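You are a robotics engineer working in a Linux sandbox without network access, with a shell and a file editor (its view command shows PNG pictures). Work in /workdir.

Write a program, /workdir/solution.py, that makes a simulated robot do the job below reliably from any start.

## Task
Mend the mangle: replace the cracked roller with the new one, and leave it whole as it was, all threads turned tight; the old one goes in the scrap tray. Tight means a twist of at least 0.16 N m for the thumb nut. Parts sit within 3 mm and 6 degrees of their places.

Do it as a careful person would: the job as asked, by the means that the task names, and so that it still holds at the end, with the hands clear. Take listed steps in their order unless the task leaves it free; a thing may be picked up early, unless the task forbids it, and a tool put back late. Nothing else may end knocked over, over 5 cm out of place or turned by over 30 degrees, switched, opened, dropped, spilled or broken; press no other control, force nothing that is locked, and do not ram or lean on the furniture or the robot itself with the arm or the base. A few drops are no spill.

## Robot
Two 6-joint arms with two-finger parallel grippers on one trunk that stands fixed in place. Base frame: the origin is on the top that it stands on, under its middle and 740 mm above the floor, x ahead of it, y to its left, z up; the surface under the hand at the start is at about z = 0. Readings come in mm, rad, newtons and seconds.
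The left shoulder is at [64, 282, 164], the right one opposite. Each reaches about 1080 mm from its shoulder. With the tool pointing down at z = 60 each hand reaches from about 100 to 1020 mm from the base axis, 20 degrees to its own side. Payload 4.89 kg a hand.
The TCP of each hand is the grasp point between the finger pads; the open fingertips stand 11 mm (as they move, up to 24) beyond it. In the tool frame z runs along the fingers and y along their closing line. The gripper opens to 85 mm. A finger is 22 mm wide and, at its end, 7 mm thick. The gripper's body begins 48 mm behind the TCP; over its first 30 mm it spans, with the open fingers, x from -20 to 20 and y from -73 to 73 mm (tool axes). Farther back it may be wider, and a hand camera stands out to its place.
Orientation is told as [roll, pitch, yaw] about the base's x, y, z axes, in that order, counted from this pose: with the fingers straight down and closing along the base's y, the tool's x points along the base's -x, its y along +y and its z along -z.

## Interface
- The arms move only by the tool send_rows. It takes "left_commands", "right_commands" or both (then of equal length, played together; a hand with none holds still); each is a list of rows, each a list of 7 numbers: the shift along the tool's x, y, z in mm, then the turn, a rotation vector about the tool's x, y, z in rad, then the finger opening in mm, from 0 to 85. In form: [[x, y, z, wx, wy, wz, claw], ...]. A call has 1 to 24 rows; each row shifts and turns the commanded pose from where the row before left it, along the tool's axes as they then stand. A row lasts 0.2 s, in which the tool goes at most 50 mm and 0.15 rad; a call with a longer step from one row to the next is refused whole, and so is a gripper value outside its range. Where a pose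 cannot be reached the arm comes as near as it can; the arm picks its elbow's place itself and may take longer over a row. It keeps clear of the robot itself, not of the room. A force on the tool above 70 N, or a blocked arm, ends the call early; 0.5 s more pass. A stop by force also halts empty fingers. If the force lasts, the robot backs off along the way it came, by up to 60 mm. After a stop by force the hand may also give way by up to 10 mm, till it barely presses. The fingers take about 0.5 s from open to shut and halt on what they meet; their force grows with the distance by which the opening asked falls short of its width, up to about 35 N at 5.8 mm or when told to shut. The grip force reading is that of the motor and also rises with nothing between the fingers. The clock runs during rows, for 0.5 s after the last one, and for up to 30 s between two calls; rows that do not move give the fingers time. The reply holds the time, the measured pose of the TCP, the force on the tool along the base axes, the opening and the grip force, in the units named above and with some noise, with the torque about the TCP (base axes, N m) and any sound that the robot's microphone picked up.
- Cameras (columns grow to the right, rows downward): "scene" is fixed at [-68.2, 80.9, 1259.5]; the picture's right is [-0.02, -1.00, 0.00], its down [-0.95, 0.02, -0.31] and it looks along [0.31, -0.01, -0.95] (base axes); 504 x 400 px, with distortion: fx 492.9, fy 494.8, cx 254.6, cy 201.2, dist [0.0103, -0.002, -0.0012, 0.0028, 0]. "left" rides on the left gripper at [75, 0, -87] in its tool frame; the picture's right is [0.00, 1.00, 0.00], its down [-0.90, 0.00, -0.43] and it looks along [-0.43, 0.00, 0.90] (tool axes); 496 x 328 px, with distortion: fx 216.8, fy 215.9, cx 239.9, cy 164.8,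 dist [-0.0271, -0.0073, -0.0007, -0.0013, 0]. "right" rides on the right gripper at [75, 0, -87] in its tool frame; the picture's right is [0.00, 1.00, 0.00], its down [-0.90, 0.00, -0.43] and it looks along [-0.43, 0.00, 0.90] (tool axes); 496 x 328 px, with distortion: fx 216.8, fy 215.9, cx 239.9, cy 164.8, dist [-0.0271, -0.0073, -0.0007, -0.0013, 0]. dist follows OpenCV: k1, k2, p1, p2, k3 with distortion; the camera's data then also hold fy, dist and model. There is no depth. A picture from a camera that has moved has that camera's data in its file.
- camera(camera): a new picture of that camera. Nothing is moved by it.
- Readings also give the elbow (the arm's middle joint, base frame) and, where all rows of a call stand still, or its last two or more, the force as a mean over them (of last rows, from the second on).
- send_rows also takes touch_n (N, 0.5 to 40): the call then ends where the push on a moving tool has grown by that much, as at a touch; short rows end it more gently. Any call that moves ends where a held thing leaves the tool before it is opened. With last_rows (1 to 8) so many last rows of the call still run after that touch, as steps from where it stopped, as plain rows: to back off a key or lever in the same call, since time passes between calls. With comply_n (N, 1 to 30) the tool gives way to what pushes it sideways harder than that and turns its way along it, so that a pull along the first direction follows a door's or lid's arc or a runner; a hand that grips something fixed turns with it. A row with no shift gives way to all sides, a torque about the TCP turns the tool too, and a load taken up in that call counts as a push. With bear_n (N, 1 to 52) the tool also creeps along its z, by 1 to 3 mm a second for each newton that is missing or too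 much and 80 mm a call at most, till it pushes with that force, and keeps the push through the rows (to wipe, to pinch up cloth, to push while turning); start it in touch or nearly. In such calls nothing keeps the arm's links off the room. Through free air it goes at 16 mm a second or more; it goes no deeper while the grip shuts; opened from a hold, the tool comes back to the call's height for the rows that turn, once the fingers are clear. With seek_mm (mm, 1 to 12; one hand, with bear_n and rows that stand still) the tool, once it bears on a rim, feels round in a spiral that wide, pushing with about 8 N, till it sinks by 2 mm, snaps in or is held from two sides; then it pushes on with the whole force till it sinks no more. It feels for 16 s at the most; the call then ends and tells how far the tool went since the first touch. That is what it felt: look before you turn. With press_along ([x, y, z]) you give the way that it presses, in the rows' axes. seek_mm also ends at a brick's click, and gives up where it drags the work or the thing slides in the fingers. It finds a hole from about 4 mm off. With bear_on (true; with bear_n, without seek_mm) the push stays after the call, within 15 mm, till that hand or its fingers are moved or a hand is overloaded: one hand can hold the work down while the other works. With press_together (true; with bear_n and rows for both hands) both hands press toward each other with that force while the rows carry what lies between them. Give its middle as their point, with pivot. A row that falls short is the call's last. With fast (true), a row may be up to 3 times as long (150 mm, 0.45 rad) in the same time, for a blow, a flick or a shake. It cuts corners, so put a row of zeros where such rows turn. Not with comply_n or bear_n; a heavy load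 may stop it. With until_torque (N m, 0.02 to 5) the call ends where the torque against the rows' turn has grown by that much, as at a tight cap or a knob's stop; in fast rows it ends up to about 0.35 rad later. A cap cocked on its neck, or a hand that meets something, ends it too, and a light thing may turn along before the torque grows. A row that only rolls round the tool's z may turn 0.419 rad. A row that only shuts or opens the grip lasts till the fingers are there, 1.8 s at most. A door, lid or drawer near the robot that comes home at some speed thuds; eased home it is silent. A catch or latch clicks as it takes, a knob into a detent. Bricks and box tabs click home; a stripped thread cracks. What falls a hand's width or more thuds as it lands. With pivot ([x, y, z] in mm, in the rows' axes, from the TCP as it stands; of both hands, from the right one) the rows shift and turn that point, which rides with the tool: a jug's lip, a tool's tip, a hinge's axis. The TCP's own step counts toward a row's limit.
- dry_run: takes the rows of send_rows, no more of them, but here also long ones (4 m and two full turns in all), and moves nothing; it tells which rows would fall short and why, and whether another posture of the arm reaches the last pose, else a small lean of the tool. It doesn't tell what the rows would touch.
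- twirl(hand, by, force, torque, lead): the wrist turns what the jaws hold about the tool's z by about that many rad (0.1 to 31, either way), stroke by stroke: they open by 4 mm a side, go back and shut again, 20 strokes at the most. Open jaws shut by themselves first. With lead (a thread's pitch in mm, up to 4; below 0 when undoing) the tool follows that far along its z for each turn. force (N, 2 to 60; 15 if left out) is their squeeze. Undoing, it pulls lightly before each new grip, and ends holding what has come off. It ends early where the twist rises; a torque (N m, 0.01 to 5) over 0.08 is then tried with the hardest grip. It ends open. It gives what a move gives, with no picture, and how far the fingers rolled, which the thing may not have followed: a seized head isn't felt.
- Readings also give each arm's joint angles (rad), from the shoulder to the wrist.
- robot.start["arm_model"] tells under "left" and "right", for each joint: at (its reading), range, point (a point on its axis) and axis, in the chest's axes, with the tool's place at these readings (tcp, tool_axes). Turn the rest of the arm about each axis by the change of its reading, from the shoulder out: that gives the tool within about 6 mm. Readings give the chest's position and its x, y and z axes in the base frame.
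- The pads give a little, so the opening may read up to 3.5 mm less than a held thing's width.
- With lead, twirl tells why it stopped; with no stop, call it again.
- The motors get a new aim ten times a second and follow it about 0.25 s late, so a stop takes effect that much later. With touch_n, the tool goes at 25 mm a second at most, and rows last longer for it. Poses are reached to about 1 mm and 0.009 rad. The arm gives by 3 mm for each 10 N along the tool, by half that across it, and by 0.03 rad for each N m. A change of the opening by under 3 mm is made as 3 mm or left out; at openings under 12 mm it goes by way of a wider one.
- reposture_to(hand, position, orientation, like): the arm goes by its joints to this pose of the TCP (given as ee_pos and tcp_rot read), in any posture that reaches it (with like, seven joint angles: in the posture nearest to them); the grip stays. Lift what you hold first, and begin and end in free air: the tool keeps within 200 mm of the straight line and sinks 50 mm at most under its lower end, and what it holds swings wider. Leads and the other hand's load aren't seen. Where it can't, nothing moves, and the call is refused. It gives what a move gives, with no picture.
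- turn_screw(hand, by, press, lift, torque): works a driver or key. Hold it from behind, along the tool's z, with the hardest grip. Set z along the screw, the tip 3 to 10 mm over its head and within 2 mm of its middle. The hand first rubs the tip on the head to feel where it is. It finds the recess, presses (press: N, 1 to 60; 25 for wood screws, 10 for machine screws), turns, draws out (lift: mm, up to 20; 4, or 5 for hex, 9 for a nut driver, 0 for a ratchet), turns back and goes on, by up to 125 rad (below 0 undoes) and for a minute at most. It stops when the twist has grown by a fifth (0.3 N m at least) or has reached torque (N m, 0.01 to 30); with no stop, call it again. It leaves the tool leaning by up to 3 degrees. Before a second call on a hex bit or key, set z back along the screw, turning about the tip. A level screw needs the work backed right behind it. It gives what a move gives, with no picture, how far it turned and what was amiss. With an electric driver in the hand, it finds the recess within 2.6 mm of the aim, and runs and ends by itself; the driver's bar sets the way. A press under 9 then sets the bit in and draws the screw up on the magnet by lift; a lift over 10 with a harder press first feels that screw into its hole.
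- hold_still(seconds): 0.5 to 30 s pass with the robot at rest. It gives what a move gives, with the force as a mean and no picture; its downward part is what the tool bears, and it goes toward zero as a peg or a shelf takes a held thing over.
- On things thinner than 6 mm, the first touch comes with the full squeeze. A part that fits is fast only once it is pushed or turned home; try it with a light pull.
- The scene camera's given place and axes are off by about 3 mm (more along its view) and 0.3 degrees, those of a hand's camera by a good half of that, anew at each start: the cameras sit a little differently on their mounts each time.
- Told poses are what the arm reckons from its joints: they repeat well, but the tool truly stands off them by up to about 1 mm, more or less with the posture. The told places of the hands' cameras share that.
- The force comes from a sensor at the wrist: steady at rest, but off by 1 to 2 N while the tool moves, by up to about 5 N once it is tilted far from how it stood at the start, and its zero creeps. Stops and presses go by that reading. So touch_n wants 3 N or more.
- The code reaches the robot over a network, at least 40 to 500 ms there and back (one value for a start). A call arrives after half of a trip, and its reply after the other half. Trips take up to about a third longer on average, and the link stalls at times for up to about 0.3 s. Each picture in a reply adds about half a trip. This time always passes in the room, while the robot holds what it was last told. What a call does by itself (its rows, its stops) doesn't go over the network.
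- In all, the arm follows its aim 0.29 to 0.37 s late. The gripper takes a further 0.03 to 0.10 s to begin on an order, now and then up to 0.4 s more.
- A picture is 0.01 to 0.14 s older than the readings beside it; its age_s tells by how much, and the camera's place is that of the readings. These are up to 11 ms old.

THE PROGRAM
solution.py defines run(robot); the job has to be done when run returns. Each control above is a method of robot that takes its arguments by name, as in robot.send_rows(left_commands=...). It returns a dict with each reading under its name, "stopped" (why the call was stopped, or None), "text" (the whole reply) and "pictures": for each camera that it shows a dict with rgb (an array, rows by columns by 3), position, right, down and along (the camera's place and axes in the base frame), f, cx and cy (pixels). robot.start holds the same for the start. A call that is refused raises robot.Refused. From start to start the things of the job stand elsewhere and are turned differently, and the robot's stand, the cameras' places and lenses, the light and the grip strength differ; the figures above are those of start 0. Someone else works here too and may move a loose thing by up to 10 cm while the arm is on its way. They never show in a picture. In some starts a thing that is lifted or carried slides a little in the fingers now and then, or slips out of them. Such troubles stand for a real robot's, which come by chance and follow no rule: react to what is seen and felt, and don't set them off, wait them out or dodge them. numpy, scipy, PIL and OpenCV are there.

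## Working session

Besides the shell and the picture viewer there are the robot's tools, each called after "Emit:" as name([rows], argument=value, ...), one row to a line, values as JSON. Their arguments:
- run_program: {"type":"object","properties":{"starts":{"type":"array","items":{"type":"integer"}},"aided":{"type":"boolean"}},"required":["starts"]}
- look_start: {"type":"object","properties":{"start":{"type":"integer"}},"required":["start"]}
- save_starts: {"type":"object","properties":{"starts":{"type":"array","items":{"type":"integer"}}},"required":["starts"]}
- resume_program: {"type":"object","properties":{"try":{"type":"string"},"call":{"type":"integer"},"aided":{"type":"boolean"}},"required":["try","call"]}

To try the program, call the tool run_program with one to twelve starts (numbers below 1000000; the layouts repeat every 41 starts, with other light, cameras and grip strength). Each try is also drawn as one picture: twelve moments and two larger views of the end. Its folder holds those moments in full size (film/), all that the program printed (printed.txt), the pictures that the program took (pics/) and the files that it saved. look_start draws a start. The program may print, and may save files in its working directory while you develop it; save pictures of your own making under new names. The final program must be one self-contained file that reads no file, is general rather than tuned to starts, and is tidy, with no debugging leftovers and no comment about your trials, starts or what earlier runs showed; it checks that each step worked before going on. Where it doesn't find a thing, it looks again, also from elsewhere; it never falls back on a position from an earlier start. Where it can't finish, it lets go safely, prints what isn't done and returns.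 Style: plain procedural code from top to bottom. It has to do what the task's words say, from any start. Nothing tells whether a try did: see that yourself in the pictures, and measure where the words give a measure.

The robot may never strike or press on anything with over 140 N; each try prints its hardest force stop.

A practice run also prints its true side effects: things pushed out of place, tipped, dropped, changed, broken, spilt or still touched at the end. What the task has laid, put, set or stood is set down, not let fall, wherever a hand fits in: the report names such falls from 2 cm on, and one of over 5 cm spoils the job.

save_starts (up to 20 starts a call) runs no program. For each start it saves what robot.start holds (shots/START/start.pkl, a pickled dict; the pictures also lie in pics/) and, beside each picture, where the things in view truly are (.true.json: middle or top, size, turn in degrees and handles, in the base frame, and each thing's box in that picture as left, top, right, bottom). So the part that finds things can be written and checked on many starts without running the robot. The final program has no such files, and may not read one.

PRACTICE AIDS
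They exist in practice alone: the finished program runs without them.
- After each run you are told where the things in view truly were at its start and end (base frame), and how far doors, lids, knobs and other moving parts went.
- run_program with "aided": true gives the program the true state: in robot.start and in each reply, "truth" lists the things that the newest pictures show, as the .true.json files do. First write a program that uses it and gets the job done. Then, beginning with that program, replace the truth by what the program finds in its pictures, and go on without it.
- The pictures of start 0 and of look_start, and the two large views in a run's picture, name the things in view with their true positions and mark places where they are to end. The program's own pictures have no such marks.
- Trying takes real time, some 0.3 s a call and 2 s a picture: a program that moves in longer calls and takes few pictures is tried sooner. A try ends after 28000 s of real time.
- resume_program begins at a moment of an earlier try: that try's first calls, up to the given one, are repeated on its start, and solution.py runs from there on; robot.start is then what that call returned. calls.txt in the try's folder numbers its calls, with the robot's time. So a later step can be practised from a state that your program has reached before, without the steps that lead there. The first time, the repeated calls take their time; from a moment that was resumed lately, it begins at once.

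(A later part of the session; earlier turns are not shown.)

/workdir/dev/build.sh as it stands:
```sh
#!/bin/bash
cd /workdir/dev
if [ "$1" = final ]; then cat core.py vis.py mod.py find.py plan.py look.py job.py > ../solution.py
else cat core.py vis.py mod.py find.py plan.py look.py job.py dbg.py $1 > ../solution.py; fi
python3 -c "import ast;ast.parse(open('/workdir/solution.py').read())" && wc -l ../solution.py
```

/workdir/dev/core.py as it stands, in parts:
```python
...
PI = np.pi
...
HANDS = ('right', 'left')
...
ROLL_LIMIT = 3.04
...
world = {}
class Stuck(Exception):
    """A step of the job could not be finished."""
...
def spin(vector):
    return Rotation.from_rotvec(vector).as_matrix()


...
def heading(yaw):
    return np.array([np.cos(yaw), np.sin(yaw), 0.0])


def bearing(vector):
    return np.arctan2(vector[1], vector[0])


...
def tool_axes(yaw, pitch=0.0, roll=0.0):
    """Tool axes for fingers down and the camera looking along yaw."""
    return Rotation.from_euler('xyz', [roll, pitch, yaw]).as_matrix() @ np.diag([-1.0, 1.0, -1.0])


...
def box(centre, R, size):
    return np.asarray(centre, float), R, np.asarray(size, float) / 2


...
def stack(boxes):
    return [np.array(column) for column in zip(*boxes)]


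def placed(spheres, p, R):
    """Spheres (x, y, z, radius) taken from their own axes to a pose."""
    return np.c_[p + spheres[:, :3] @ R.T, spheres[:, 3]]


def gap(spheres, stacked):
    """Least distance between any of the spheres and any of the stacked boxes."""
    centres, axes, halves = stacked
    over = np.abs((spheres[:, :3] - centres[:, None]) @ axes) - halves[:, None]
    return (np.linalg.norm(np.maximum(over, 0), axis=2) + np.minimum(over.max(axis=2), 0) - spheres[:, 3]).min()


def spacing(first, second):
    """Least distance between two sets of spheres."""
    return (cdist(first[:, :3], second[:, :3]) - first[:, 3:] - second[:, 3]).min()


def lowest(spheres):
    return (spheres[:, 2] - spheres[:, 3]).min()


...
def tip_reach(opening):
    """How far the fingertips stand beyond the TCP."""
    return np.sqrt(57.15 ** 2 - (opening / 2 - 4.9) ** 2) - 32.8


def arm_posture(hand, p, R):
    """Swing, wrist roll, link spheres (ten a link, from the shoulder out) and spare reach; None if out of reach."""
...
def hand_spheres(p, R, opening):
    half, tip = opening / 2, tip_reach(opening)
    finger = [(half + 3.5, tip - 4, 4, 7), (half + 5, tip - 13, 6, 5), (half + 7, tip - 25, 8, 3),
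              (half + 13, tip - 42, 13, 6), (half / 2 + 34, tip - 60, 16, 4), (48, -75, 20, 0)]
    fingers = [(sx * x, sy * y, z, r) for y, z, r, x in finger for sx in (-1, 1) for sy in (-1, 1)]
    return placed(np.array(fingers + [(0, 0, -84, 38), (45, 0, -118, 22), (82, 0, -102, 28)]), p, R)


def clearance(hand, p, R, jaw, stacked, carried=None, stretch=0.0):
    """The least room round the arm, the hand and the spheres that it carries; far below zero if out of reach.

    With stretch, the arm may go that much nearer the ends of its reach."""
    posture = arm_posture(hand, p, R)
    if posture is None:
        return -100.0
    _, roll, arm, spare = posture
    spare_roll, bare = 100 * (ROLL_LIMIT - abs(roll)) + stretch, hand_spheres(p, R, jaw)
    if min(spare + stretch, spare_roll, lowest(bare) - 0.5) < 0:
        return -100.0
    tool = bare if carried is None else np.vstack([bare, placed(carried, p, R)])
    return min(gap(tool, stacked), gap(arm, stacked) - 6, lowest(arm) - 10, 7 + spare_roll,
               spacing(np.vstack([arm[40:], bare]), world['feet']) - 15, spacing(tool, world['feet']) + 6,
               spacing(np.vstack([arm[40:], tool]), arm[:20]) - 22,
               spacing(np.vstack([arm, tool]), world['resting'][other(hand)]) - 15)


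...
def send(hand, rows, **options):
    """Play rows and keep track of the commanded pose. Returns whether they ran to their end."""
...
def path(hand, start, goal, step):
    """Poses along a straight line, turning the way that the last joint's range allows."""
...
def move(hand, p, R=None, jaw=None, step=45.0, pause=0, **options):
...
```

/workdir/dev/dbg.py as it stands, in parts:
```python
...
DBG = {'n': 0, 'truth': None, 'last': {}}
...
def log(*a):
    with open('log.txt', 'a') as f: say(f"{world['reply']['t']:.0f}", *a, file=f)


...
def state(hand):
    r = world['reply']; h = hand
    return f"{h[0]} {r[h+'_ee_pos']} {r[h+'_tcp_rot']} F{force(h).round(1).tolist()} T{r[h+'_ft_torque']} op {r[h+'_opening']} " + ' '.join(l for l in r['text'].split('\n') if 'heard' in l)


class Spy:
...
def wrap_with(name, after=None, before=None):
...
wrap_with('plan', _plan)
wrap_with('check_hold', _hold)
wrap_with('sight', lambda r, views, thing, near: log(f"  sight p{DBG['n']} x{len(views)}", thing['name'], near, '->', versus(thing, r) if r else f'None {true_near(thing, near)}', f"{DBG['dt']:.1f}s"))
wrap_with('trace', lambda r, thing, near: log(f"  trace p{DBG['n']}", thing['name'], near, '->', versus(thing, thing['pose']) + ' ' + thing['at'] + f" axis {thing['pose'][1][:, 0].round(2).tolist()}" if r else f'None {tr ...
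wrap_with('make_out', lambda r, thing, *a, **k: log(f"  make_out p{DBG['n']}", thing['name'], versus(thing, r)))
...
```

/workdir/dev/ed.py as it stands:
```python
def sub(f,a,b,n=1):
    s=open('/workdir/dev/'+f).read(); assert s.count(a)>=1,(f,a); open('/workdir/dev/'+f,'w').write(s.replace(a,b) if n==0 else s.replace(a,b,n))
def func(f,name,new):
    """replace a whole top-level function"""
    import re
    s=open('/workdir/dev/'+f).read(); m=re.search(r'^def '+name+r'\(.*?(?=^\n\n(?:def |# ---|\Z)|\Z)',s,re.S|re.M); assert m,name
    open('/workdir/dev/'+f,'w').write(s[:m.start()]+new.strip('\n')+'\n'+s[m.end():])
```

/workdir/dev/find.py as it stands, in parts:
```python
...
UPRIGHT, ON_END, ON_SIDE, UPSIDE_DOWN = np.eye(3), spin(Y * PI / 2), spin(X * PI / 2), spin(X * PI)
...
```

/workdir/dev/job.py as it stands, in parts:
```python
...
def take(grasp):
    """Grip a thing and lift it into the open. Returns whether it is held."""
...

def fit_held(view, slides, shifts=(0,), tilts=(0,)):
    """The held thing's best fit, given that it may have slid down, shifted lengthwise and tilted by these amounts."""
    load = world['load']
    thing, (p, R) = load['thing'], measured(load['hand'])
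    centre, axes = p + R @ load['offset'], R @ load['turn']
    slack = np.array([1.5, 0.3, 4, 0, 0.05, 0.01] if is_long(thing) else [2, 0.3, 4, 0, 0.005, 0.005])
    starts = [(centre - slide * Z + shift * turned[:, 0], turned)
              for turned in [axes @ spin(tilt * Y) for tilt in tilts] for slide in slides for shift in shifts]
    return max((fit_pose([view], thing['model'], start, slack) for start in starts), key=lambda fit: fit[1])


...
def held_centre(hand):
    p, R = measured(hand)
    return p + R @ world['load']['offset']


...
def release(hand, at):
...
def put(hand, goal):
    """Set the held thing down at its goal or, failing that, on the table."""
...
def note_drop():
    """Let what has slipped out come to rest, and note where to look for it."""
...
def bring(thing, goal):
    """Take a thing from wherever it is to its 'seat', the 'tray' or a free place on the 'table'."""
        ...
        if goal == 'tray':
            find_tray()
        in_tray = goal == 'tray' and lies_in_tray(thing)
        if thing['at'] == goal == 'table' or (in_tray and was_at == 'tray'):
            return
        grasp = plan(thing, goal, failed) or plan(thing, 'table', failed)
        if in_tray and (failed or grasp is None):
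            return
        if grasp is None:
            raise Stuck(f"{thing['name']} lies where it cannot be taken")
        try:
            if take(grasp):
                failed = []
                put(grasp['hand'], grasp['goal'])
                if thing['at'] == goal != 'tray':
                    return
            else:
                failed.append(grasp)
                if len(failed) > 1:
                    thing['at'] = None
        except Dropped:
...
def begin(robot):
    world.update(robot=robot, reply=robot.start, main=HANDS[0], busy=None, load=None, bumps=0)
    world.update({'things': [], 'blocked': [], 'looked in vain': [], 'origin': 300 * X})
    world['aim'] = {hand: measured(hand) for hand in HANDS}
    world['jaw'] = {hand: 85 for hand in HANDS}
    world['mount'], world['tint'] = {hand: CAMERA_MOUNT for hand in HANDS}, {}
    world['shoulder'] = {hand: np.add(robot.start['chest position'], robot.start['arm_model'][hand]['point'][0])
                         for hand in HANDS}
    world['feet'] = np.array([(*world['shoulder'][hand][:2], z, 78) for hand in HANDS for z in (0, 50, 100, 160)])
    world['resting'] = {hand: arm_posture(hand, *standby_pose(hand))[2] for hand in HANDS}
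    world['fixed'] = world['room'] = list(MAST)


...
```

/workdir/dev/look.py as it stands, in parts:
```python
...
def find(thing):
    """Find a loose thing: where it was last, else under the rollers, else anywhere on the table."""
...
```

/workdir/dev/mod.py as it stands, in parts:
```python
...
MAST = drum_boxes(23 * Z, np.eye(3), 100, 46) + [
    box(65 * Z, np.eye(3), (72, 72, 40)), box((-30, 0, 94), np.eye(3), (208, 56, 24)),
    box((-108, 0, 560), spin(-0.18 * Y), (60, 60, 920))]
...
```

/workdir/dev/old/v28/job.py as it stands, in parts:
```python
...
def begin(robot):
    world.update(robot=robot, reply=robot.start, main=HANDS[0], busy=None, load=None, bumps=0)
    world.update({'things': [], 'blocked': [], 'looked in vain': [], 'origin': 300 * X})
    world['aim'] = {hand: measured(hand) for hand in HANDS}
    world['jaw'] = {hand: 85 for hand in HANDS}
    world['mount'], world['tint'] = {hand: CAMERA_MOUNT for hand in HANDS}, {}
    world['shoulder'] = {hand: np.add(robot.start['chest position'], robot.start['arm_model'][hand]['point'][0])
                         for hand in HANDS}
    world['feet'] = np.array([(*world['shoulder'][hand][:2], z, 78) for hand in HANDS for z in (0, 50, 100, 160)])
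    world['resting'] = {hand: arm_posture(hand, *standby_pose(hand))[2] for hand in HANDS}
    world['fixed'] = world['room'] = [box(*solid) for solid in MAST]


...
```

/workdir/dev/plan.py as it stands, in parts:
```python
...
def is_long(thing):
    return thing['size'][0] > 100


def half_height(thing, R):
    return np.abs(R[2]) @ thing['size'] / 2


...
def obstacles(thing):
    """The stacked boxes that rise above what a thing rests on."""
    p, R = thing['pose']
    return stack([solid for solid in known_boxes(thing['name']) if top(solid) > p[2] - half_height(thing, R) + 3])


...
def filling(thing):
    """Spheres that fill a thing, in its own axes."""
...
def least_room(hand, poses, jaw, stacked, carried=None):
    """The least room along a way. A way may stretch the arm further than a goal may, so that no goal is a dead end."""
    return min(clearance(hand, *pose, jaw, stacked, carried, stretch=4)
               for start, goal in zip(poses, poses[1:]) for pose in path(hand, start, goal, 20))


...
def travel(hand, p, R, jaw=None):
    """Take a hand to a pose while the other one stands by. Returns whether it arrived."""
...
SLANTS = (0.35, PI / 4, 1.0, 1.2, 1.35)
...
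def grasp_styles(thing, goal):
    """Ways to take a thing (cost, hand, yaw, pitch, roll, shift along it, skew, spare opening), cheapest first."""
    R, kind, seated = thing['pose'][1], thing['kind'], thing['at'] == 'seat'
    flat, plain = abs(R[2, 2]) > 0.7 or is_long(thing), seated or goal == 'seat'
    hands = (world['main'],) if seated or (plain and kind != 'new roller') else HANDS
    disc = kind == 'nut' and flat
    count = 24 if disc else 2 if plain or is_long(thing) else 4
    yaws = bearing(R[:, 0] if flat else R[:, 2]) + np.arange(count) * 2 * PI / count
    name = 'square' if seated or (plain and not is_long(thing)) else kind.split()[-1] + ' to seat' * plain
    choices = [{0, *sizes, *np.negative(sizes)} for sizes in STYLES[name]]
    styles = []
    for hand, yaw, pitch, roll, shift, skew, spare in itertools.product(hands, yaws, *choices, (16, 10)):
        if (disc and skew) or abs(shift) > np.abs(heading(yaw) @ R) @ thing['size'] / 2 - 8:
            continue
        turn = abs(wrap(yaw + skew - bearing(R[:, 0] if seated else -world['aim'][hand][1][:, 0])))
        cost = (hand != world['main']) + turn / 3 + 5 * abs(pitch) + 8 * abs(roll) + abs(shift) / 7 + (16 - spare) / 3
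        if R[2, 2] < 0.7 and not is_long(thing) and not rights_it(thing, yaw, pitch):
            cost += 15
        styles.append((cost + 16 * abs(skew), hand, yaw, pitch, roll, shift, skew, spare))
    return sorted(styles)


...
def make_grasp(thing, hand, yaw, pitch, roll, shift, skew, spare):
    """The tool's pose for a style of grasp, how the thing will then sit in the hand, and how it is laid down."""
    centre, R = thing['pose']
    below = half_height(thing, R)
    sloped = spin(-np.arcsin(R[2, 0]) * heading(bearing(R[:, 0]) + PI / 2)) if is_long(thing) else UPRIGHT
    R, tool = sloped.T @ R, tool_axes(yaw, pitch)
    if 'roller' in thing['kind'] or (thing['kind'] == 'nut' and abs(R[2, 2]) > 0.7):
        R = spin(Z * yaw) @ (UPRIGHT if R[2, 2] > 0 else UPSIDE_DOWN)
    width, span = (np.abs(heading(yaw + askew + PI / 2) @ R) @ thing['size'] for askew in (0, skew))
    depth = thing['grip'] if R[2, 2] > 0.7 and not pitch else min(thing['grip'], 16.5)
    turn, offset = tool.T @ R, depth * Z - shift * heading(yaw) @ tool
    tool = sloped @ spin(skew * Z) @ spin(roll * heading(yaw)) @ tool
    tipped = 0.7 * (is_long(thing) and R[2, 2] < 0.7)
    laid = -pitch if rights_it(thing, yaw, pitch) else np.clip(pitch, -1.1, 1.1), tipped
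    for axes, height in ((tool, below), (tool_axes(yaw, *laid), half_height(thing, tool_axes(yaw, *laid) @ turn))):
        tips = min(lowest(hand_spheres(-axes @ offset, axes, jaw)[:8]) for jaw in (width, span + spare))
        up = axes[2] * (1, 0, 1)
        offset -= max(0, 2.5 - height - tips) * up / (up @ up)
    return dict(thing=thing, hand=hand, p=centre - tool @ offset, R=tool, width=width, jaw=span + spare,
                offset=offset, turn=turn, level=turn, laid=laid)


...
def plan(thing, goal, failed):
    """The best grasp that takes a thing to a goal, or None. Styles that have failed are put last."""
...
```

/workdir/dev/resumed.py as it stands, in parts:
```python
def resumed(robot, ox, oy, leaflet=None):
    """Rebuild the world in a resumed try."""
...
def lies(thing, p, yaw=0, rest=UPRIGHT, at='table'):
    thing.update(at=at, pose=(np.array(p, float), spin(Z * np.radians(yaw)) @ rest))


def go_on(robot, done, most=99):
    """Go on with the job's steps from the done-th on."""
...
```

```bash
cd /workdir/dev; python3 - <<'EOF'
from ed import *
sub('plan.py',"if (disc and skew) or abs(shift)","if (disc and (skew or roll)) or abs(shift)")
open('plan.py','a').write('''

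def plan_drag(thing):
    """How shut fingertips can press on a small thing and draw it into the open: hand, tool pose and shift, or None."""
    (centre, R), stacked = thing['pose'], obstacles(thing)
    body, crown = placed(filling(thing), centre, R), centre + half_height(thing, R) * Z
    yaws, ways = np.arange(24) * PI / 12, []
    for way in map(heading, yaws):
        rooms = [min(gap(moved, stacked), spacing(moved, world['feet']))
                 for moved in (body + (*far * way, 0) for far in np.linspace(0, 80, 17))]
        if min(rooms) > min(rooms[0], 0) - 2 and rooms[-1] > 30:
            ways.append((min(rooms[-1], 80) / 10, 80 * way))
    best, best_merit = None, 0.0
    for hand, yaw, pitch, short in itertools.product(HANDS, yaws, (*SLANTS, *np.negative(SLANTS)), (0, 6)):
        tool = tool_axes(yaw, pitch)
        corner = tool @ (-np.copysign(11, tool[2, 0]), 0, tip_reach(0))
        p = crown - corner - short * heading(bearing(tool[:, 2]))
        start = [(p + 12 * Z - 60 * tool[:, 2], tool), (p + 12 * Z, tool), (p, tool)]
        first = min(clearance(hand, p, tool, 0, stacked), 8)
        for gain, shift in sorted(ways, key=lambda way: -way[0]):
            if first > 2 and first + gain - abs(pitch) - short / 2 > best_merit:
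                room = min(first, least_room(hand, start + [(p + shift, tool), (p + shift + 40 * Z, tool)], 0, stacked))
                if room > 2 and room + gain - abs(pitch) - short / 2 > best_merit:
                    best, best_merit = (hand, p, tool, shift), room + gain - abs(pitch) - short / 2
    return best
''')
sub('job.py','''def fit_held(''','''def drag(thing):
    """Draw a small thing, round which the fingers have no room, into the open. Returns whether it was tried."""
    found = not is_long(thing) and thing['at'] != 'seat' and plan_drag(thing)
    if not found:
        return False
    hand, p, R, shift = found
    if travel(hand, p + 12 * Z - 60 * R[:, 2], R, 0):
        if move(hand, p + 12 * Z, step=5, touch_n=5):
            move(hand, p - 4 * Z, step=2, touch_n=4)
            send(hand, [[*shift @ R / 20, 0, 0, 0, 0]] * 20, bear_n=6, press_along=(-R[2]).tolist())
            thing['pose'] = thing['pose'][0] + shift, thing['pose'][1]
            move(hand, world['aim'][hand][0] + 40 * Z, step=10)
        else:
            move(hand, p + 12 * Z - 60 * R[:, 2], step=15)
    return True


def fit_held(''')
sub('job.py','''        if grasp is None:
            raise Stuck(f"{thing['name']} lies where it cannot be taken")
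''','''        if grasp is None:
            if not drag(thing):
                raise Stuck(f"{thing['name']} lies where it cannot be taken")
            continue
''')
sub('dbg.py',"wrap_with('check_hold', _hold)","""wrap_with('check_hold', _hold)
wrap_with('plan_drag', lambda r, thing: log('plan_drag', thing['name'], r and (r[0], r[1], Rotation.from_matrix(r[2] @ np.diag([-1., 1, -1])).as_euler('xyz', degrees=True), r[3]), f"{DBG['dt']:.1f}s"))
wrap_with('drag', lambda r, thing: log('  dragged', r, state(world['busy'] or 'right')))""")
EOF
export OMP_NUM_THREADS=1; (timeout 560 python3 roll.py 1 250 > r1.txt 2>&1 &) ; timeout 560 python3 roll.py 2 250 > r2.txt 2>&1; sleep 10; cat r1.txt r2.txt | grep -v " base .*False"; cat r1.txt r2.txt | grep -c " base .*False"
```

```text
X 21 L7 mast UPRIGHT [ 68. -10.   8.] 3s  drag True None
X 35 L8 mast UPRIGHT [73.  5.  8.] 5s  drag False None
X 66 L39 mast UPSIDE_DOWN [ 73. -16.   8.] 3s  drag True None
X 79 L4 leaflet ON_SIDE [650. 278.  14.] 2s  drag True None
X 98 L20 base UPRIGHT [  75. -322.    8.] 2s  drag True None
X 115 L0 new roller UPSIDE_DOWN [220. 190.   8.] 1s  drag True None
X 117 L32 mangle UPSIDE_DOWN [273. 291.   8.] 1s  drag False None
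X 122 L32 new roller UPRIGHT [302. 322.   8.] 1s  drag True None
X 151 L28 mangle UPRIGHT [420. 132.   8.] 1s  drag True None
X 169 L37 mangle ON_SIDE [176. 372.  15.] 2s  drag True None
X 174 L28 base UPSIDE_DOWN [  42. -322.    8.] 2s  drag True None
X 191 L4 base UPSIDE_DOWN [140. 346.   8.] 1s  drag True None
X 213 L2 base UPRIGHT [  74. -324.    8.] 1s  drag True None
X 215 L7 base UPRIGHT [ 123. -348.    8.] 1s  drag True None
X 218 L15 new roller UPRIGHT [202.  98.   8.] 1s  drag True None
X 237 L39 mangle UPSIDE_DOWN [ 266. -164.    8.] 1s  drag True None
X 241 L31 new roller UPSIDE_DOWN [438. 115.   8.] 1s  drag True None
X 243 L9 mangle UPSIDE_DOWN [224.  60.   8.] 1s  drag True None
{'mangle': '5/120', 'tray': '0/26', 'wall': '0/28', 'cradle': '0/8', 'new roller': '4/22', 'base': '12/13', 'mast': '3/13', 'leaflet': '1/13', 'nut': '0/7'}
X 22 L28 new roller UPRIGHT [270. 204.   8.] 1s  drag True None
X 62 L37 mangle UPRIGHT [173. 398.   8.] 1s  drag False None
X 77 L37 new roller UPSIDE_DOWN [360. 339.   8.] 1s  drag True None
X 80 L39 mangle UPSIDE_DOWN [374. 121.   8.] 1s  drag True None
X 115 L17 mangle UPRIGHT [ 252. -166.    8.] 1s  drag True None
X 118 L7 base UPSIDE_DOWN [ 75. 324.   8.] 1s  drag True None
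X 131 L16 new roller UPRIGHT [472. 257.   8.] 1s  drag True None
X 143 L28 mangle UPRIGHT [426. 171.   8.] 1s  drag True None
X 155 L32 wall UPRIGHT [627. 273.   8.] 1s  drag True None
X 228 L16 new roller ON_SIDE [486. 211.  15.] 2s  drag True None
{'wall': '1/29', 'mangle': '4/105', 'new roller': '4/25', 'mast': '0/6', 'base': '22/25', 'leaflet': '0/20', 'tray': '0/29', 'nut': '0/6', 'cradle': '0/5'}
28
```

```bash
cd /workdir/dev; cat resumed.py > /tmp/x.py; cat >> /tmp/x.py <<'EOF'


def run(robot):
    things = resumed(Spy(robot), 298, 1)
    world['things'].remove(things['the cracked roller'])
    things['the new roller'].update(at='seat', pose=things['the new roller']['seat'])
    nut = things['the left nut']
    lies(nut, (55, 28, 8))
    nut['at'] = None
    for hand, base, deg, pitch, twist in [('right', 'right', 20, .785, 0), ('right', 'right', 60, .785, 0), ('right', 'right', 90, .785, 0), ('right', 'right', 60, 1.0, 0), ('right', 'right', 60, .785, 40), ('right', 'left', -60, .785, 0), ('right', 'left', -90, .785, 0), ('right', 'left', -60, 1.0, 0)]:
        out = []
        for far in (120, 110, 100, 95, 90, 85, 80, 75):
            yaw = np.radians(deg + twist)
            best = None
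            for y, pt in ((yaw, pitch), (yaw + PI, -pitch)):
                tool = tool_axes(y, pt)
                if tool[:2, 2] @ heading(np.radians(deg))[:2] > 0: tool = tool_axes(y, -pt)
                corner = tool @ (-np.copysign(11, tool[2, 0]), 0, tip_reach(0))
                p = world['shoulder'][base] * (1, 1, 0) + far * heading(np.radians(deg)) + 16 * Z - corner
                post = arm_posture(hand, p, tool)
                if post and abs(post[1]) < ROLL_LIMIT and lowest(hand_spheres(p, tool, 0)) > 0 and (best is None or tool[2, 0] > best[1][2, 0]): best = p, tool
            if not best: out.append(f'{far}:noik'); continue
            p, tool = best
            poses = [world['aim'][hand]] + path(hand, world['aim'][hand], (p - 150 * tool[:, 2] + 150 * Z, tool), 100)[1:][::-1][::3][::-1] + [(p - 80 * tool[:, 2], tool), (p, tool)]
            rows = [[float(v) for v in (*(Ra.T @ (pb - pa)), *Rotation.from_matrix(Ra.T @ Rb).as_rotvec(), 0)] for (pa, Ra), (pb, Rb) in zip(poses, poses[1:])]
            t = robot.dry_run(**{hand + '_commands': rows})['text']
            out.append(f"{far}[{spacing(hand_spheres(p, tool, 0), world['feet']):.0f} {clearance(hand, p, tool, 0, stack(world['fixed'])):.0f}]:{t[:150]}")
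        log(hand, base, deg, pitch, twist, '\n   ' + '\n   '.join(out))
    find(nut)
    drag(nut)
    go_on(robot, 14)
EOF
./build.sh /tmp/x.py
```

```text
1874 ../solution.py
```

Emit:
resume_program(try="048_start600014", call=585, aided=true)

```text
start 600014: the program ran to its end; ended at 2321 s after 550 calls; force stops 0; side effects: none; picture: runs/051_start600014/film.png
truly, at the start (base frame, mm): new roller middle [202.0, 159.0, 21.0], turned -114.0 degrees; bearing block middle [298.0, 100.0, 166.0], turned -90.0 degrees; bearing block middle [298.0, -100.0, 166.0], turned -90.0 degrees; yoke bar middle [297.0, 0.0, 201.0], turned -90.0 degrees; thumb nut middle [298.0, 137.0, 217.0], turned -90.0 degrees; thumb nut middle [298.0, -137.0, 217.0], turned -90.0 degrees; cracked roller middle [299.0, 0.0, 130.0], turned -90.0 degrees; scrap top [318.0, -345.0, 4.0], turned -90.0 degrees; cranked lower roller middle [298.0, -19.0, 84.0], turned to 0.0 degrees (shut 0.0, open 360.0)
truly, at the end (base frame, mm): new roller middle [299.0, 1.0, 130.0], turned -90.0 degrees; bearing block middle [297.0, 99.0, 166.0], turned -90.0 degrees; bearing block middle [297.0, -99.0, 166.0], turned -90.0 degrees; yoke bar middle [298.0, 1.0, 201.0], turned -90.0 degrees; thumb nut middle [298.0, -137.0, 217.0], turned 66.0 degrees; cracked roller middle [319.0, -350.0, 25.0], turned 180.0 degrees; scrap top [318.0, -345.0, 4.0], turned -90.0 degrees; cranked lower roller middle [298.0, -19.0, 84.0], turned to 0.3 degrees (shut 0.0, open 360.0); roller cradle middle [308.0, 330.0, 13.0], turned 0.0 degrees
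truly, parts that move: cranked lower roller turns from 0 (shut) to 360 (open) degrees: 0 at the start, 0 to 0.3 on the way, 0.3 at the end
, in go_on
    else: bring(things[name], goal)
          ~~~~~^^^^^^^^^^^^^^^^^^^^
  File "solution.py", line 1733, in inner
    t0 = time.process_time(); r = f(*a, **k); DBG['dt'] = time.process_time() - t0
                                  ~^^^^^^^^^
  File "solution.py", line 1733, in inner
    t0 = time.process_time(); r = f(*a, **k); DBG['dt'] = time.process_time() - t0
                                  ~^^^^^^^^^
  File "solution.py", line 1543, in bring
    raise Stuck(f"{thing['name']} could not be brought to the {goal}")
<run_path>.Stuck: the left nut could not be brought to the seat
```

```bash
cd /workdir/dev; cut -c1-200 ../runs/051_start600014/log.txt | grep -v regrip | head -120
```

```text
1199 right right 20 0.785 0 
   120[30 13]:every row is in reach
   110[20 3]:every row is in reach
   100[10 -7]:every row is in reach
   95[5 -12]:right hand would fall short: row 5 (row 5: the arm would meet the robot's body; short by 9.0 mm and 0.0 rad; no clear posture reaches the last pose fr
   90[0 -17]:right hand would fall short: row 5 (row 5: the arm would meet the robot's body; short by 15.0 mm and 0.0 rad; no clear posture reaches the last pose f
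   85[-5 -22]:right hand would fall short: row 5 (row 5: the arm would meet the robot's body; short by 23.0 mm and 0.0 rad; no clear posture reaches the last pose f
   80[-9 -27]:right hand would fall short: row 5 (row 5: the arm would meet the robot's body; short by 29.0 mm and 0.0 rad; no clear posture reaches the last pose f
   75[-14 -32]:right hand would fall short: row 5 (row 5: the arm would meet the robot's body; short by 36.0 mm and 0.0 rad; no clear posture reaches the last pose f
1199 right right 60 0.785 0 
   120[30 13]:every row is in reach
   110[20 3]:every row is in reach
   100[10 -7]:every row is in reach
   95[5 -12]:every row is in reach
   90[0 -17]:right hand would fall short: row 7 (row 7: the arm would meet the robot's body; short by 4.0 mm and 0.0 rad; no clear posture reaches the last pose fr
   85[-5 -22]:right hand would fall short: row 7 (row 7: the arm would meet the robot's body; short by 11.0 mm and 0.0 rad; no clear posture reaches the last pose f
   80[-9 -27]:right hand would fall short: row 7 (row 7: the arm would meet the robot's body; short by 19.0 mm and 0.0 rad; no clear posture reaches the last pose f
   75[-14 -32]:right hand would fall short: row 7 (row 7: the arm would meet the robot's body; short by 25.0 mm and 0.0 rad; no clear posture reaches the last pose f
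1199 right right 90 0.785 0 
   120[30 13]:every row is in reach
   110[20 3]:every row is in reach
   100[10 -7]:every row is in reach
   95[5 -12]:right hand would fall short: row 8 (row 8: the arm would meet the robot's body; short by 6.0 mm and 0.0 rad; no clear posture reaches the last pose fr
   90[0 -17]:right hand would fall short: row 8 (row 8: the arm would meet the robot's body; short by 14.0 mm and 0.0 rad; no clear posture reaches the last pose f
   85[-5 -22]:right hand would fall short: row 8 (row 8: the arm would meet the robot's body; short by 20.0 mm and 0.0 rad; no clear posture reaches the last pose f
   80[-9 -27]:right hand would fall short: row 8 (row 8: the arm would meet the robot's body; short by 28.0 mm and 0.0 rad; no clear posture reaches the last pose f
   75[-14 -32]:right hand would fall short: row 8 (row 8: the arm would meet the robot's body; short by 35.0 mm and 0.0 rad; no clear posture reaches the last pose f
1199 right right 60 1.0 0 
   120[33 -8]:every row is in reach
   110[23 0]:every row is in reach
   100[13 -2]:every row is in reach
   95[8 -7]:every row is in reach
   90[3 -12]:every row is in reach
   85[-2 -17]:every row is in reach
   80[-6 -21]:right hand would fall short: row 7 (row 7: the arm would meet the robot's body; short by 9.0 mm and 0.0 rad; no clear posture reaches the last pose fr
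   75[-11 -26]:right hand would fall short: row 7 (row 7: the arm would meet the robot's body; short by 15.0 mm and 0.0 rad; no clear posture reaches the last pose f
1199 right right 60 0.785 40 
   120[30 15]:every row is in reach
   110[20 5]:right hand would fall short: row 8 (row 8: the arm would meet the robot's body; short by 16.0 mm and 0.0 rad; no clear posture reaches the last pose f
   100[10 -5]:right hand would fall short: row 8 (row 8: the arm would meet the robot's body; short by 34.0 mm and 0.0 rad; no clear posture reaches the last pose f
   95[5 -10]:right hand would fall short: row 8 (row 8: the arm would meet the robot's body; short by 43.0 mm and 0.0 rad; no clear posture reaches the last pose f
   90[0 -15]:right hand would fall short: row 8 (row 8: the arm would meet the robot's body; short by 49.0 mm and 0.0 rad; no clear posture reaches the last pose f
   85[-5 -20]:right hand would fall short: row 8 (row 8: the arm would meet the robot's body; short by 54.0 mm and 0.0 rad; no clear posture reaches the last pose f
   80[-9 -24]:right hand would fall short: row 8 (row 8: the arm would meet the robot's body; short by 58.0 mm and 0.0 rad; no clear posture reaches the last pose f
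   75[-14 -100]:right hand would fall short: row 8 (row 8: the arm would meet the robot's body; short by 61.0 mm and 0.0 rad; no clear posture reaches the last pose f
1199 right left -60 0.785 0 
   120[30 2]:every row is in reach
   110[20 -4]:every row is in reach
   100[10 -12]:every row is in reach
   95[5 -15]:every row is in reach
   90[0 -19]:every row is in reach
   85[-5 -23]:right hand would fall short: row 7 (row 7: the arm would meet the robot's body; short by 7.0 mm and 0.0 rad; no clear posture reaches the last pose fr
   80[-9 -27]:right hand would fall short: row 7 (row 7: the arm would meet the robot's body; short by 15.0 mm and 0.0 rad; no clear posture reaches the last pose f
   75[-14 -31]:right hand would fall short: row 7 (row 7: the arm would meet the robot's body; short by 22.0 mm and 0.0 rad; no clear posture reaches the last pose f
1199 right left -90 0.785 0 
   120[30 -37]:right hand would fall short: row 7, 8 (row 7: the arm would meet the other arm; short by 116.0 mm and 0.0 rad; no clear posture reaches the last pose 
   110[20 -42]:right hand would fall short: row 7, 8 (row 7: the arm would meet the other arm; short by 143.0 mm and 0.0 rad; no clear posture reaches the last pose 
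   100[10 -47]:right hand would fall short: row 7, 8 (row 7: the arm would meet the other arm; short by 158.0 mm and 0.0 rad; no clear posture reaches the last pose 
   95[5 -49]:right hand would fall short: row 7, 8 (row 7: the arm would meet the other arm; short by 164.0 mm and 0.0 rad; no clear posture reaches the last pose 
   90[0 -52]:right hand would fall short: row 7, 8 (row 7: the arm would meet the other arm; short by 170.0 mm and 0.0 rad; no clear posture reaches the last pose 
   85[-5 -54]:right hand would fall short: row 7, 8 (row 7: the arm would meet the other arm; short by 175.0 mm and 0.0 rad; no clear posture reaches the last pose 
   80[-9 -57]:right hand would fall short: row 7, 8 (row 7: the arm would meet the other arm; short by 179.0 mm and 0.0 rad; no clear posture reaches the last pose 
   75[-14 -59]:right hand would fall short: row 7, 8 (row 7: the arm would meet the other arm; short by 182.0 mm and 0.0 rad; no clear posture reaches the last pose 
1199 right left -60 1.0 0 
   120[33 -55]:every row is in reach
   110[23 -56]:every row is in reach
   100[13 -57]:every row is in reach
   95[8 -56]:every row is in reach
   90[3 -57]:every row is in reach
   85[-2 -57]:every row is in reach
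   80[-6 -57]:right hand would fall short: row 7 (row 7: the arm would meet the robot's body; short by 6.0 mm and 0.0 rad; no clear posture reaches the last pose fr
   75[-11 -57]:right hand would fall short: row 7 (row 7: the arm would meet the robot's body; short by 11.0 mm and 0.0 rad; no clear posture reaches the last pose f
1226   sight p3 x1 the left nut [55. 28. 10.] -> [55.  26.9  8. ] yaw -0.0 z [0. 0. 1.] | err [ 0.  -1.1  0. ] tyaw -26.0 tilt 0 0.3s
1226 plan_drag the left nut ('left', array([72.4, 44.2, 35. ]), array([-0. , 68.8, 45. ]), array([56.6, 56.6,  0. ])) 0.6s
1256   STOP {'touch_n': 4} stopped in row 9 (left hand): the force on the tool changed by as much as was asked; the c l [71.5, 45.2, 34.8] [-0.007, 1.204, 0.78] F[-0.3, -2.0, 0.1] T[-0.03, -0.02, 0.07
1261   STOP {'bear_n': 6, 'press_along': [-0.9320390859672265, -0.0, 0.3623577544766736]} none l [127.6, 100.5, 18.9] [0.0, 1.197, 0.778] F[-4.6, -2.2, 17.4] T[0.99, -1.43, 0.28] op 0.0 
1261    TEXT left joints allow a turn about the tool's z of: [3.491, -2.618]
1263   dragged True l [128.0, 101.3, 58.0] [0.001, 1.197, 0.78] F[0.4, -1.8, -1.5] T[-0.09, 0.09, -0.02] op 0.0 
1263 == bring the left nut seat
1286   sight p4 x1 the left nut [111.6  83.4  10. ] -> [55.  26.5  8. ] yaw 0.0 z [0. 0. 1.] | err [ 1.  -0.5  0. ] tyaw -26.0 tilt 0 0.3s
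1292   sight p5 x1 the left nut [55.  26.5  8. ] -> [54.7 26.7  8. ] yaw -0.0 z [0. 0. 1.] | err [ 0.7 -0.3  0. ] tyaw -26.0 tilt 0 0.3s
1297   sight p6 x2 the left nut [54.7 26.7  8. ] -> [54.7 26.6  8. ] yaw -0.0 z [0. 0. 1.] | err [ 0.7 -0.4  0. ] tyaw -26.0 tilt 0 0.6s
1311   sight p7 x3 the left nut [54.7 26.6  8. ] -> [54.4 26.7  8. ] yaw -0.0 z [0. 0. 1.] | err [ 0.4 -0.3  0. ] tyaw -26.0 tilt 0 1.1s
1311 plan the left nut seat NONE 0.0s
1311 plan the left nut table NONE 0.7s
1311 plan_drag the left nut ('left', array([71.7, 44. , 35. ]), array([-0. , 68.8, 45. ]), array([56.6, 56.6,  0. ])) 0.5s
1345   STOP {'touch_n': 4} stopped in row 9 (left hand): the force on the tool changed by as much as was asked; the c l [72.1, 43.5, 34.8] [-0.002, 1.197, 0.786] F[-0.3, -2.0, 0.6] T[-0.01, -0.07, 0.1
1350   STOP {'bear_n': 6, 'press_along': [-0.9320390859672265, -0.0, 0.3623577544766736]} none l [127.7, 98.9, 18.8] [-0.002, 1.197, 0.786] F[-1.6, -3.5, 8.2] T[0.46, -0.35, 0.01] op 0.0 
1350    TEXT left joints allow a turn about the tool's z of: [3.491, -2.618]
1352   dragged True l [128.0, 99.3, 57.7] [-0.003, 1.194, 0.784] F[0.1, -1.9, -0.8] T[-0.02, -0.01, 0.0] op 0.0 
1376   sight p8 x1 the left nut [110.9  83.2  10. ] -> [56.4 27.2  8. ] yaw -0.0 z [0. 0. 1.] | err [ 0.4 -0.8  0. ] tyaw -28.0 tilt 0 0.3s
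1384   sight p9 x1 the left nut [56.4 27.2  8. ] -> [56.1 26.9  8. ] yaw -0.0 z [0. 0. 1.] | err [ 0.1 -1.1  0. ] tyaw -28.0 tilt 0 0.3s
1388   sight p10 x2 the left nut [56.1 26.9  8. ] -> [56.2 26.9  8. ] yaw -0.0 z [0. 0. 1.] | err [ 0.2 -1.1  0. ] tyaw -28.0 tilt 0 0.6s
1404   sight p11 x3 the left nut [56.2 26.9  8. ] -> [56.1 27.   8. ] yaw -0.0 z [0. 0. 1.] | err [ 0.1 -1.   0. ] tyaw -28.0 tilt 0 1.0s
1404 plan the left nut seat NONE 0.0s
1404 plan the left nut table NONE 0.7s
1404 plan_drag the left nut ('left', array([73.4, 44.3, 35. ]), array([-0. , 68.8, 45. ]), array([56.6, 56.6,  0. ])) 0.6s
1435   STOP {'touch_n': 4} stopped in row 9 (left hand): the force on the tool changed by as much as was asked; the c l [73.4, 44.6, 34.9] [0.004, 1.199, 0.788] F[-0.5, -3.1, -0.4] T[-0.03, 0.0, 0.02]
1440   STOP {'bear_n': 6, 'press_along': [-0.9320390859672265, -0.0, 0.3623577544766736]} none l [129.3, 100.3, 18.9] [0.001, 1.196, 0.786] F[-1.5, -1.5, 7.0] T[-0.05, 0.03, 0.02] op 0.0 
1440    TEXT left joints allow a turn about the tool's z of: [3.491, -2.618]
1442   dragged True l [129.7, 101.2, 58.1] [0.005, 1.197, 0.787] F[0.2, -2.3, -1.3] T[-0.04, 0.05, -0.03] op 0.0 
1466   sight p12 x1 the left nut [112.6  83.5  10. ] -> [55.7 26.7  8. ] yaw 0.0 z [0. 0. 1.] | err [ 0.7 -0.3  0. ] tyaw -28.0 tilt 0 0.3s
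1473   sight p13 x1 the left nut [55.7 26.7  8. ] -> [55.8 26.8  8. ] yaw 0.0 z [0. 0. 1.] | err [ 0.8 -0.2  0. ] tyaw -28.0 tilt 0 0.3s
1478   sight p14 x2 the left nut [55.8 26.8  8. ] -> [55.8 26.5  8. ] yaw -0.0 z [0. 0. 1.] | err [ 0.8 -0.5  0. ] tyaw -28.0 tilt 0 0.5s
1492   sight p15 x3 the left nut [55.8 26.5  8. ] -> [55.6 26.6  8. ] yaw -0.0 z [0. 0. 1.] | err [ 0.6 -0.4  0. ] tyaw -28.0 tilt 0 1.0s
1492 plan the left nut seat NONE 0.0s
1492 plan the left nut table NONE 0.7s
1492 plan_drag the left nut ('left', array([73. , 43.9, 35. ]), array([-0. , 68.8, 45. ]), array([56.6, 56.6,  0. ])) 0.7s
1526   STOP {'touch_n': 4} stopped in row 9 (left hand): the force on the tool changed by as much as was asked; the c l [73.2, 43.9, 35.0] [0.0, 1.199, 0.787] F[-1.0, -2.5, -0.7] T[0.03, -0.06, 0.08] 
1531   STOP {'bear_n': 6, 'press_along': [-0.9320390859672265, -0.0, 0.3623577544766736]} none l [129.0, 99.6, 18.9] [0.002, 1.197, 0.787] F[-3.6, -4.4, 4.8] T[0.26, -0.46, 0.11] op 0.0 
1531    TEXT left joints allow a turn about the tool's z of: [3.491, -2.618]
1533   dragged True l [129.3, 100.3, 58.2] [0.0, 1.197, 0.787] F[0.4, -2.8, -0.9] T[0.02, 0.03, -0.12] op 0.0 
1556   sight p16 x1 the left nut [112.2  83.2  10. ] -> [55.7 26.7  8. ] yaw -0.0 z [0. 0. 1.] | err [ 0.7 -0.3  0. ] tyaw -28.0 tilt 0 0.3s
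1562   sight p17 x1 the left nut [55.7 26.7  8. ] -> [55.3 26.1  8. ] yaw 0.0 z [0. 0. 1.] | err [ 0.3 -0.9  0. ] tyaw -28.0 tilt 0 0.3s
1567   sight p18 x2 the left nut [55.3 26.1  8. ] -> [55.4 26.1  8. ] yaw -0.0 z [0. 0. 1.] | err [ 0.4 -0.9  0. ] tyaw -28.0 tilt 0 0.6s
1581   sight p19 x3 the left nut [55.4 26.1  8. ] -> [55.1 26.4  8. ] yaw -0.0 z [0. 0. 1.] | err [ 0.1 -0.6  0. ] tyaw -28.0 tilt 0 1.0s
1581 plan the left nut seat NONE 0.0s
1581 plan the left nut table NONE 0.7s
1581 plan_drag the left nut ('left', array([72.5, 43.7, 35. ]), array([-0. , 68.8, 45. ]), array([56.6, 56.6,  0. ])) 0.6s
1615   STOP {'touch_n': 4} stopped in row 8 (left hand): the force on the tool changed by as much as was asked; the c l [73.5, 44.0, 34.7] [0.009, 1.201, 0.794] F[0.0, -2.7, 0.2] T[-0.01, -0.02, 0.04]
```

```bash
cd /workdir/dev; mkdir -p old/drag; cp plan.py job.py dbg.py old/drag/; cp old/v28/plan.py old/v28/job.py .; python3 - <<'EOF'
from ed import *
s=open('dbg.py').read(); s='\n'.join(l for l in s.split('\n') if 'drag' not in l); open('dbg.py','w').write(s)
sub('job.py',"world['fixed'] = world['room'] = [box(*solid) for solid in MAST]","world['fixed'] = world['room'] = list(MAST)")
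sub('core.py',"spacing(np.vstack([arm[40:], bare]), world['feet']) - 15","spacing(np.vstack([arm[40:], bare[12:]]), world['feet']) - 15")
sub('plan.py',"styles.append((cost + 16 * abs(skew), hand,","styles.append((cost + 16 * abs(skew) + 50 * abs(roll) * disc, hand,")
sub('plan.py',"""    if 'roller' in thing['kind'] or (thing['kind'] == 'nut' and abs(R[2, 2]) > 0.7):""","""    disc = thing['kind'] == 'nut' and abs(R[2, 2]) > 0.7
    if disc or 'roller' in thing['kind']:""")
sub('plan.py',"""    depth = thing['grip'] if R[2, 2] > 0.7 and not pitch else min(thing['grip'], 16.5)
""","""    depth = thing['grip'] if R[2, 2] > 0.7 and not pitch else min(thing['grip'], 10 if disc and roll else 16.5)
""")
EOF
diff <(cat old/v28/{core,vis,mod,find,plan,look,job}.py) <(cat core.py vis.py mod.py find.py plan.py look.py job.py)
sed -i 's/groups={.mangle.:true_boxes.*if 0 else true_boxes((-1,)),/groups={"mangle":true_boxes((-1,)),/; s/.base.:arm_bases()/"base":[b for q in world["shoulder"].values() for b in drum_boxes(q*(1,1,.5),UPRIGHT,148,160)]/' roll.py
export OMP_NUM_THREADS=1; (timeout 560 python3 roll.py 1 250 > r1.txt 2>&1 &) ; timeout 560 python3 roll.py 2 250 > r2.txt 2>&1; sleep 10; cat r1.txt r2.txt
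```

```text
176c176
<                spacing(np.vstack([arm[40:], bare]), world['feet']) - 15, spacing(tool, world['feet']) + 6,
---
>                spacing(np.vstack([arm[40:], bare[12:]]), world['feet']) - 15, spacing(tool, world['feet']) + 6,
466,467c466,468
< MAST = [((0, 0, 40), np.eye(3), (96, 96, 80)), ((-28, 0, 92), np.eye(3), (212, 62, 32)),
<         ((-108, 0, 560), spin(-0.18 * Y), (60, 60, 920))]
---
> MAST = drum_boxes(23 * Z, np.eye(3), 100, 46) + [
>     box(65 * Z, np.eye(3), (72, 72, 40)), box((-30, 0, 94), np.eye(3), (208, 56, 24)),
>     box((-108, 0, 560), spin(-0.18 * Y), (60, 60, 920))]
913c914
<         styles.append((cost + 16 * abs(skew), hand, yaw, pitch, roll, shift, skew, spare))
---
>         styles.append((cost + 16 * abs(skew) + 50 * abs(roll) * disc, hand, yaw, pitch, roll, shift, skew, spare))
929c930,931
<     if 'roller' in thing['kind'] or (thing['kind'] == 'nut' and abs(R[2, 2]) > 0.7):
---
>     disc = thing['kind'] == 'nut' and abs(R[2, 2]) > 0.7
>     if disc or 'roller' in thing['kind']:
932c934
<     depth = thing['grip'] if R[2, 2] > 0.7 and not pitch else min(thing['grip'], 16.5)
---
>     depth = thing['grip'] if R[2, 2] > 0.7 and not pitch else min(thing['grip'], 10 if disc and roll else 16.5)
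1606c1608
<     world['fixed'] = world['room'] = [box(*solid) for solid in MAST]
---
>     world['fixed'] = world['room'] = list(MAST)
X 21 L7 mast UPRIGHT [ 68. -10.   8.] 7s  None
X 35 L8 mast UPRIGHT [73.  5.  8.] 2s  None
X 70 L5 base ON_SIDE [138. 377.  14.] 1s  None
X 79 L4 leaflet ON_SIDE [650. 278.  14.] 2s  None
X 169 L37 mangle ON_SIDE [176. 372.  15.] 1s  None
X 187 L4 base UPRIGHT [125. 353.   8.] 2s  None
{'mangle': '1/120', 'tray': '0/26', 'wall': '0/28', 'cradle': '0/8', 'new roller': '0/22', 'base': '2/13', 'mast': '2/13', 'leaflet': '1/13', 'nut': '0/7'}
X 131 L16 new roller UPRIGHT [472. 257.   8.] 2s  None
X 153 L1 base UPRIGHT [ 153. -379.    8.] 2s  None
X 155 L32 wall UPRIGHT [627. 273.   8.] 2s  None
X 184 L36 base ON_SIDE [ 145. -371.   15.] 1s  None
X 199 L32 base UPRIGHT [151. 386.   8.] 2s  None
X 226 L31 base UPSIDE_DOWN [130. 356.   8.] 1s  None
X 228 L16 new roller ON_SIDE [486. 211.  15.] 2s  None
{'wall': '1/29', 'mangle': '0/104', 'new roller': '2/25', 'mast': '0/6', 'base': '4/26', 'leaflet': '0/19', 'tray': '0/29', 'nut': '0/7', 'cradle': '0/5'}
```

```bash
cd /workdir/dev; cat resumed.py > /tmp/x.py; cat >> /tmp/x.py <<'EOF'


def plant(nut, target):
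    """practice only: set the nut down at an awkward place"""
    real = nut['pose']
    nut['pose'] = (np.array(target, float), UPRIGHT); g = plan(nut, 'table', []); nut['pose'] = real
    if not g: return log('cannot plant', target)
    find(nut); q = nut['pose'][0]; hand = g['hand']; st = obstacles(nut)
    turn = max((spin(Z * a) for a in np.arange(24) * PI / 12), key=lambda T: min(20, *[clearance(hand, q + T @ (g['p'] - target) - b * (T @ g['R'])[:, 2] + u * Z, T @ g['R'], 45, st) for b, u in ((0, 0), (110, 0), (0, 200))]))
    g2 = dict(g, p=q + turn @ (g['p'] - target), R=turn @ g['R'], way=[45 * Z])
    if not take(g2): return log('plant take failed')
    ok = travel(hand, g['p'] + 25 * Z - 60 * g['R'][:, 2], g['R'])
    if not ok: put(hand, 'table'); return log('plant travel failed')
    move(hand, g['p'] + 4 * Z, step=10); move(hand, g['p'] - 4 * Z, step=4, touch_n=5); log('planted', target, held_centre(hand)); release(hand, 'table'); nut['at'] = None
    return True


def run(robot):
    things = resumed(Spy(robot), 298, 1)
    world['things'].remove(things['the cracked roller'])
    things['the new roller'].update(at='seat', pose=things['the new roller']['seat'])
    nut = things['the left nut']
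    lies(nut, (70, 45, 8))
    nut['at'] = None
    def recover():
        find(nut); g = plan(nut, 'table', [])
        try:
            if g and take(g): put(g['hand'], 'table'); return log('RECOVERED')
        except Dropped: note_drop()
        log('FIRST TRY FAILED'); bring(nut, 'table')
    try:
        recover()
        for base, deg, far in (('right', 65, 92), ('left', -75, 92), ('left', -20, 95), ('right', 100, 94), ('right', 35, 96)):
            if plant(nut, world['shoulder'][base] * (1, 1, 0) + far * heading(np.radians(deg)) + 8 * Z): recover()
    except Exception: log(traceback.format_exc())
    go_on(robot, 14)
EOF
./build.sh /tmp/x.py
```

```text
1834 ../solution.py
```

Emit:
resume_program(try="048_start600014", call=543, aided=true)

```text
start 600014: the program ran to its end; ended at 1815 s after 393 calls; force stops 0; side effects: none; picture: runs/052_start600014/film.png
truly, at the start (base frame, mm): new roller middle [202.0, 159.0, 21.0], turned -114.0 degrees; bearing block middle [298.0, 100.0, 166.0], turned -90.0 degrees; bearing block middle [298.0, -100.0, 166.0], turned -90.0 degrees; yoke bar middle [297.0, 0.0, 201.0], turned -90.0 degrees; thumb nut middle [298.0, 137.0, 217.0], turned -90.0 degrees; thumb nut middle [298.0, -137.0, 217.0], turned -90.0 degrees; cracked roller middle [299.0, 0.0, 130.0], turned -90.0 degrees; scrap top [318.0, -345.0, 4.0], turned -90.0 degrees; cranked lower roller middle [298.0, -19.0, 84.0], turned to 0.0 degrees (shut 0.0, open 360.0)
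truly, at the end (base frame, mm): new roller middle [299.0, 1.0, 130.0], turned -90.0 degrees; bearing block middle [297.0, 99.0, 166.0], turned -90.0 degrees; bearing block middle [297.0, -99.0, 166.0], turned -90.0 degrees; yoke bar middle [298.0, 1.0, 201.0], turned -90.0 degrees; thumb nut middle [77.0, -330.0, 8.0], turned -22.0 degrees; thumb nut middle [298.0, -137.0, 217.0], turned 66.0 degrees; cracked roller middle [319.0, -350.0, 25.0], turned 180.0 degrees; scrap top [318.0, -345.0, 4.0], turned -90.0 degrees; scrap tray middle [318.0, -345.0, 15.0], turned -90.0 degrees; cranked lower roller middle [298.0, -19.0, 84.0], turned to 0.3 degrees (shut 0.0, open 360.0)
truly, parts that move: cranked lower roller turns from 0 (shut) to 360 (open) degrees: 0 at the start, 0 to 0.3 on the way, 0.3 at the end
e(thing, world['origin'])):
       ~~~~~~~^^^^^^^^^^^^^
  File "solution.py", line 1126, in examine
    view = look_down_on(aim, yaw + len(views) * PI / 2, 100 if views else 190)
  File "solution.py", line 1063, in look_down_on
    if q[0] > NEAREST_X and room > 15 and travel(hand, q, R, 85):
                                          ~~~~~~^^^^^^^^^^^^^^^^
  File "solution.py", line 798, in travel
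    stand_by(other(hand))
    ~~~~~~~~^^^^^^^^^^^^^
  File "solution.py", line 791, in stand_by
    raise Stuck(f'the {hand} hand cannot get clear')
<run_path>.Stuck: the right hand cannot get clear
```

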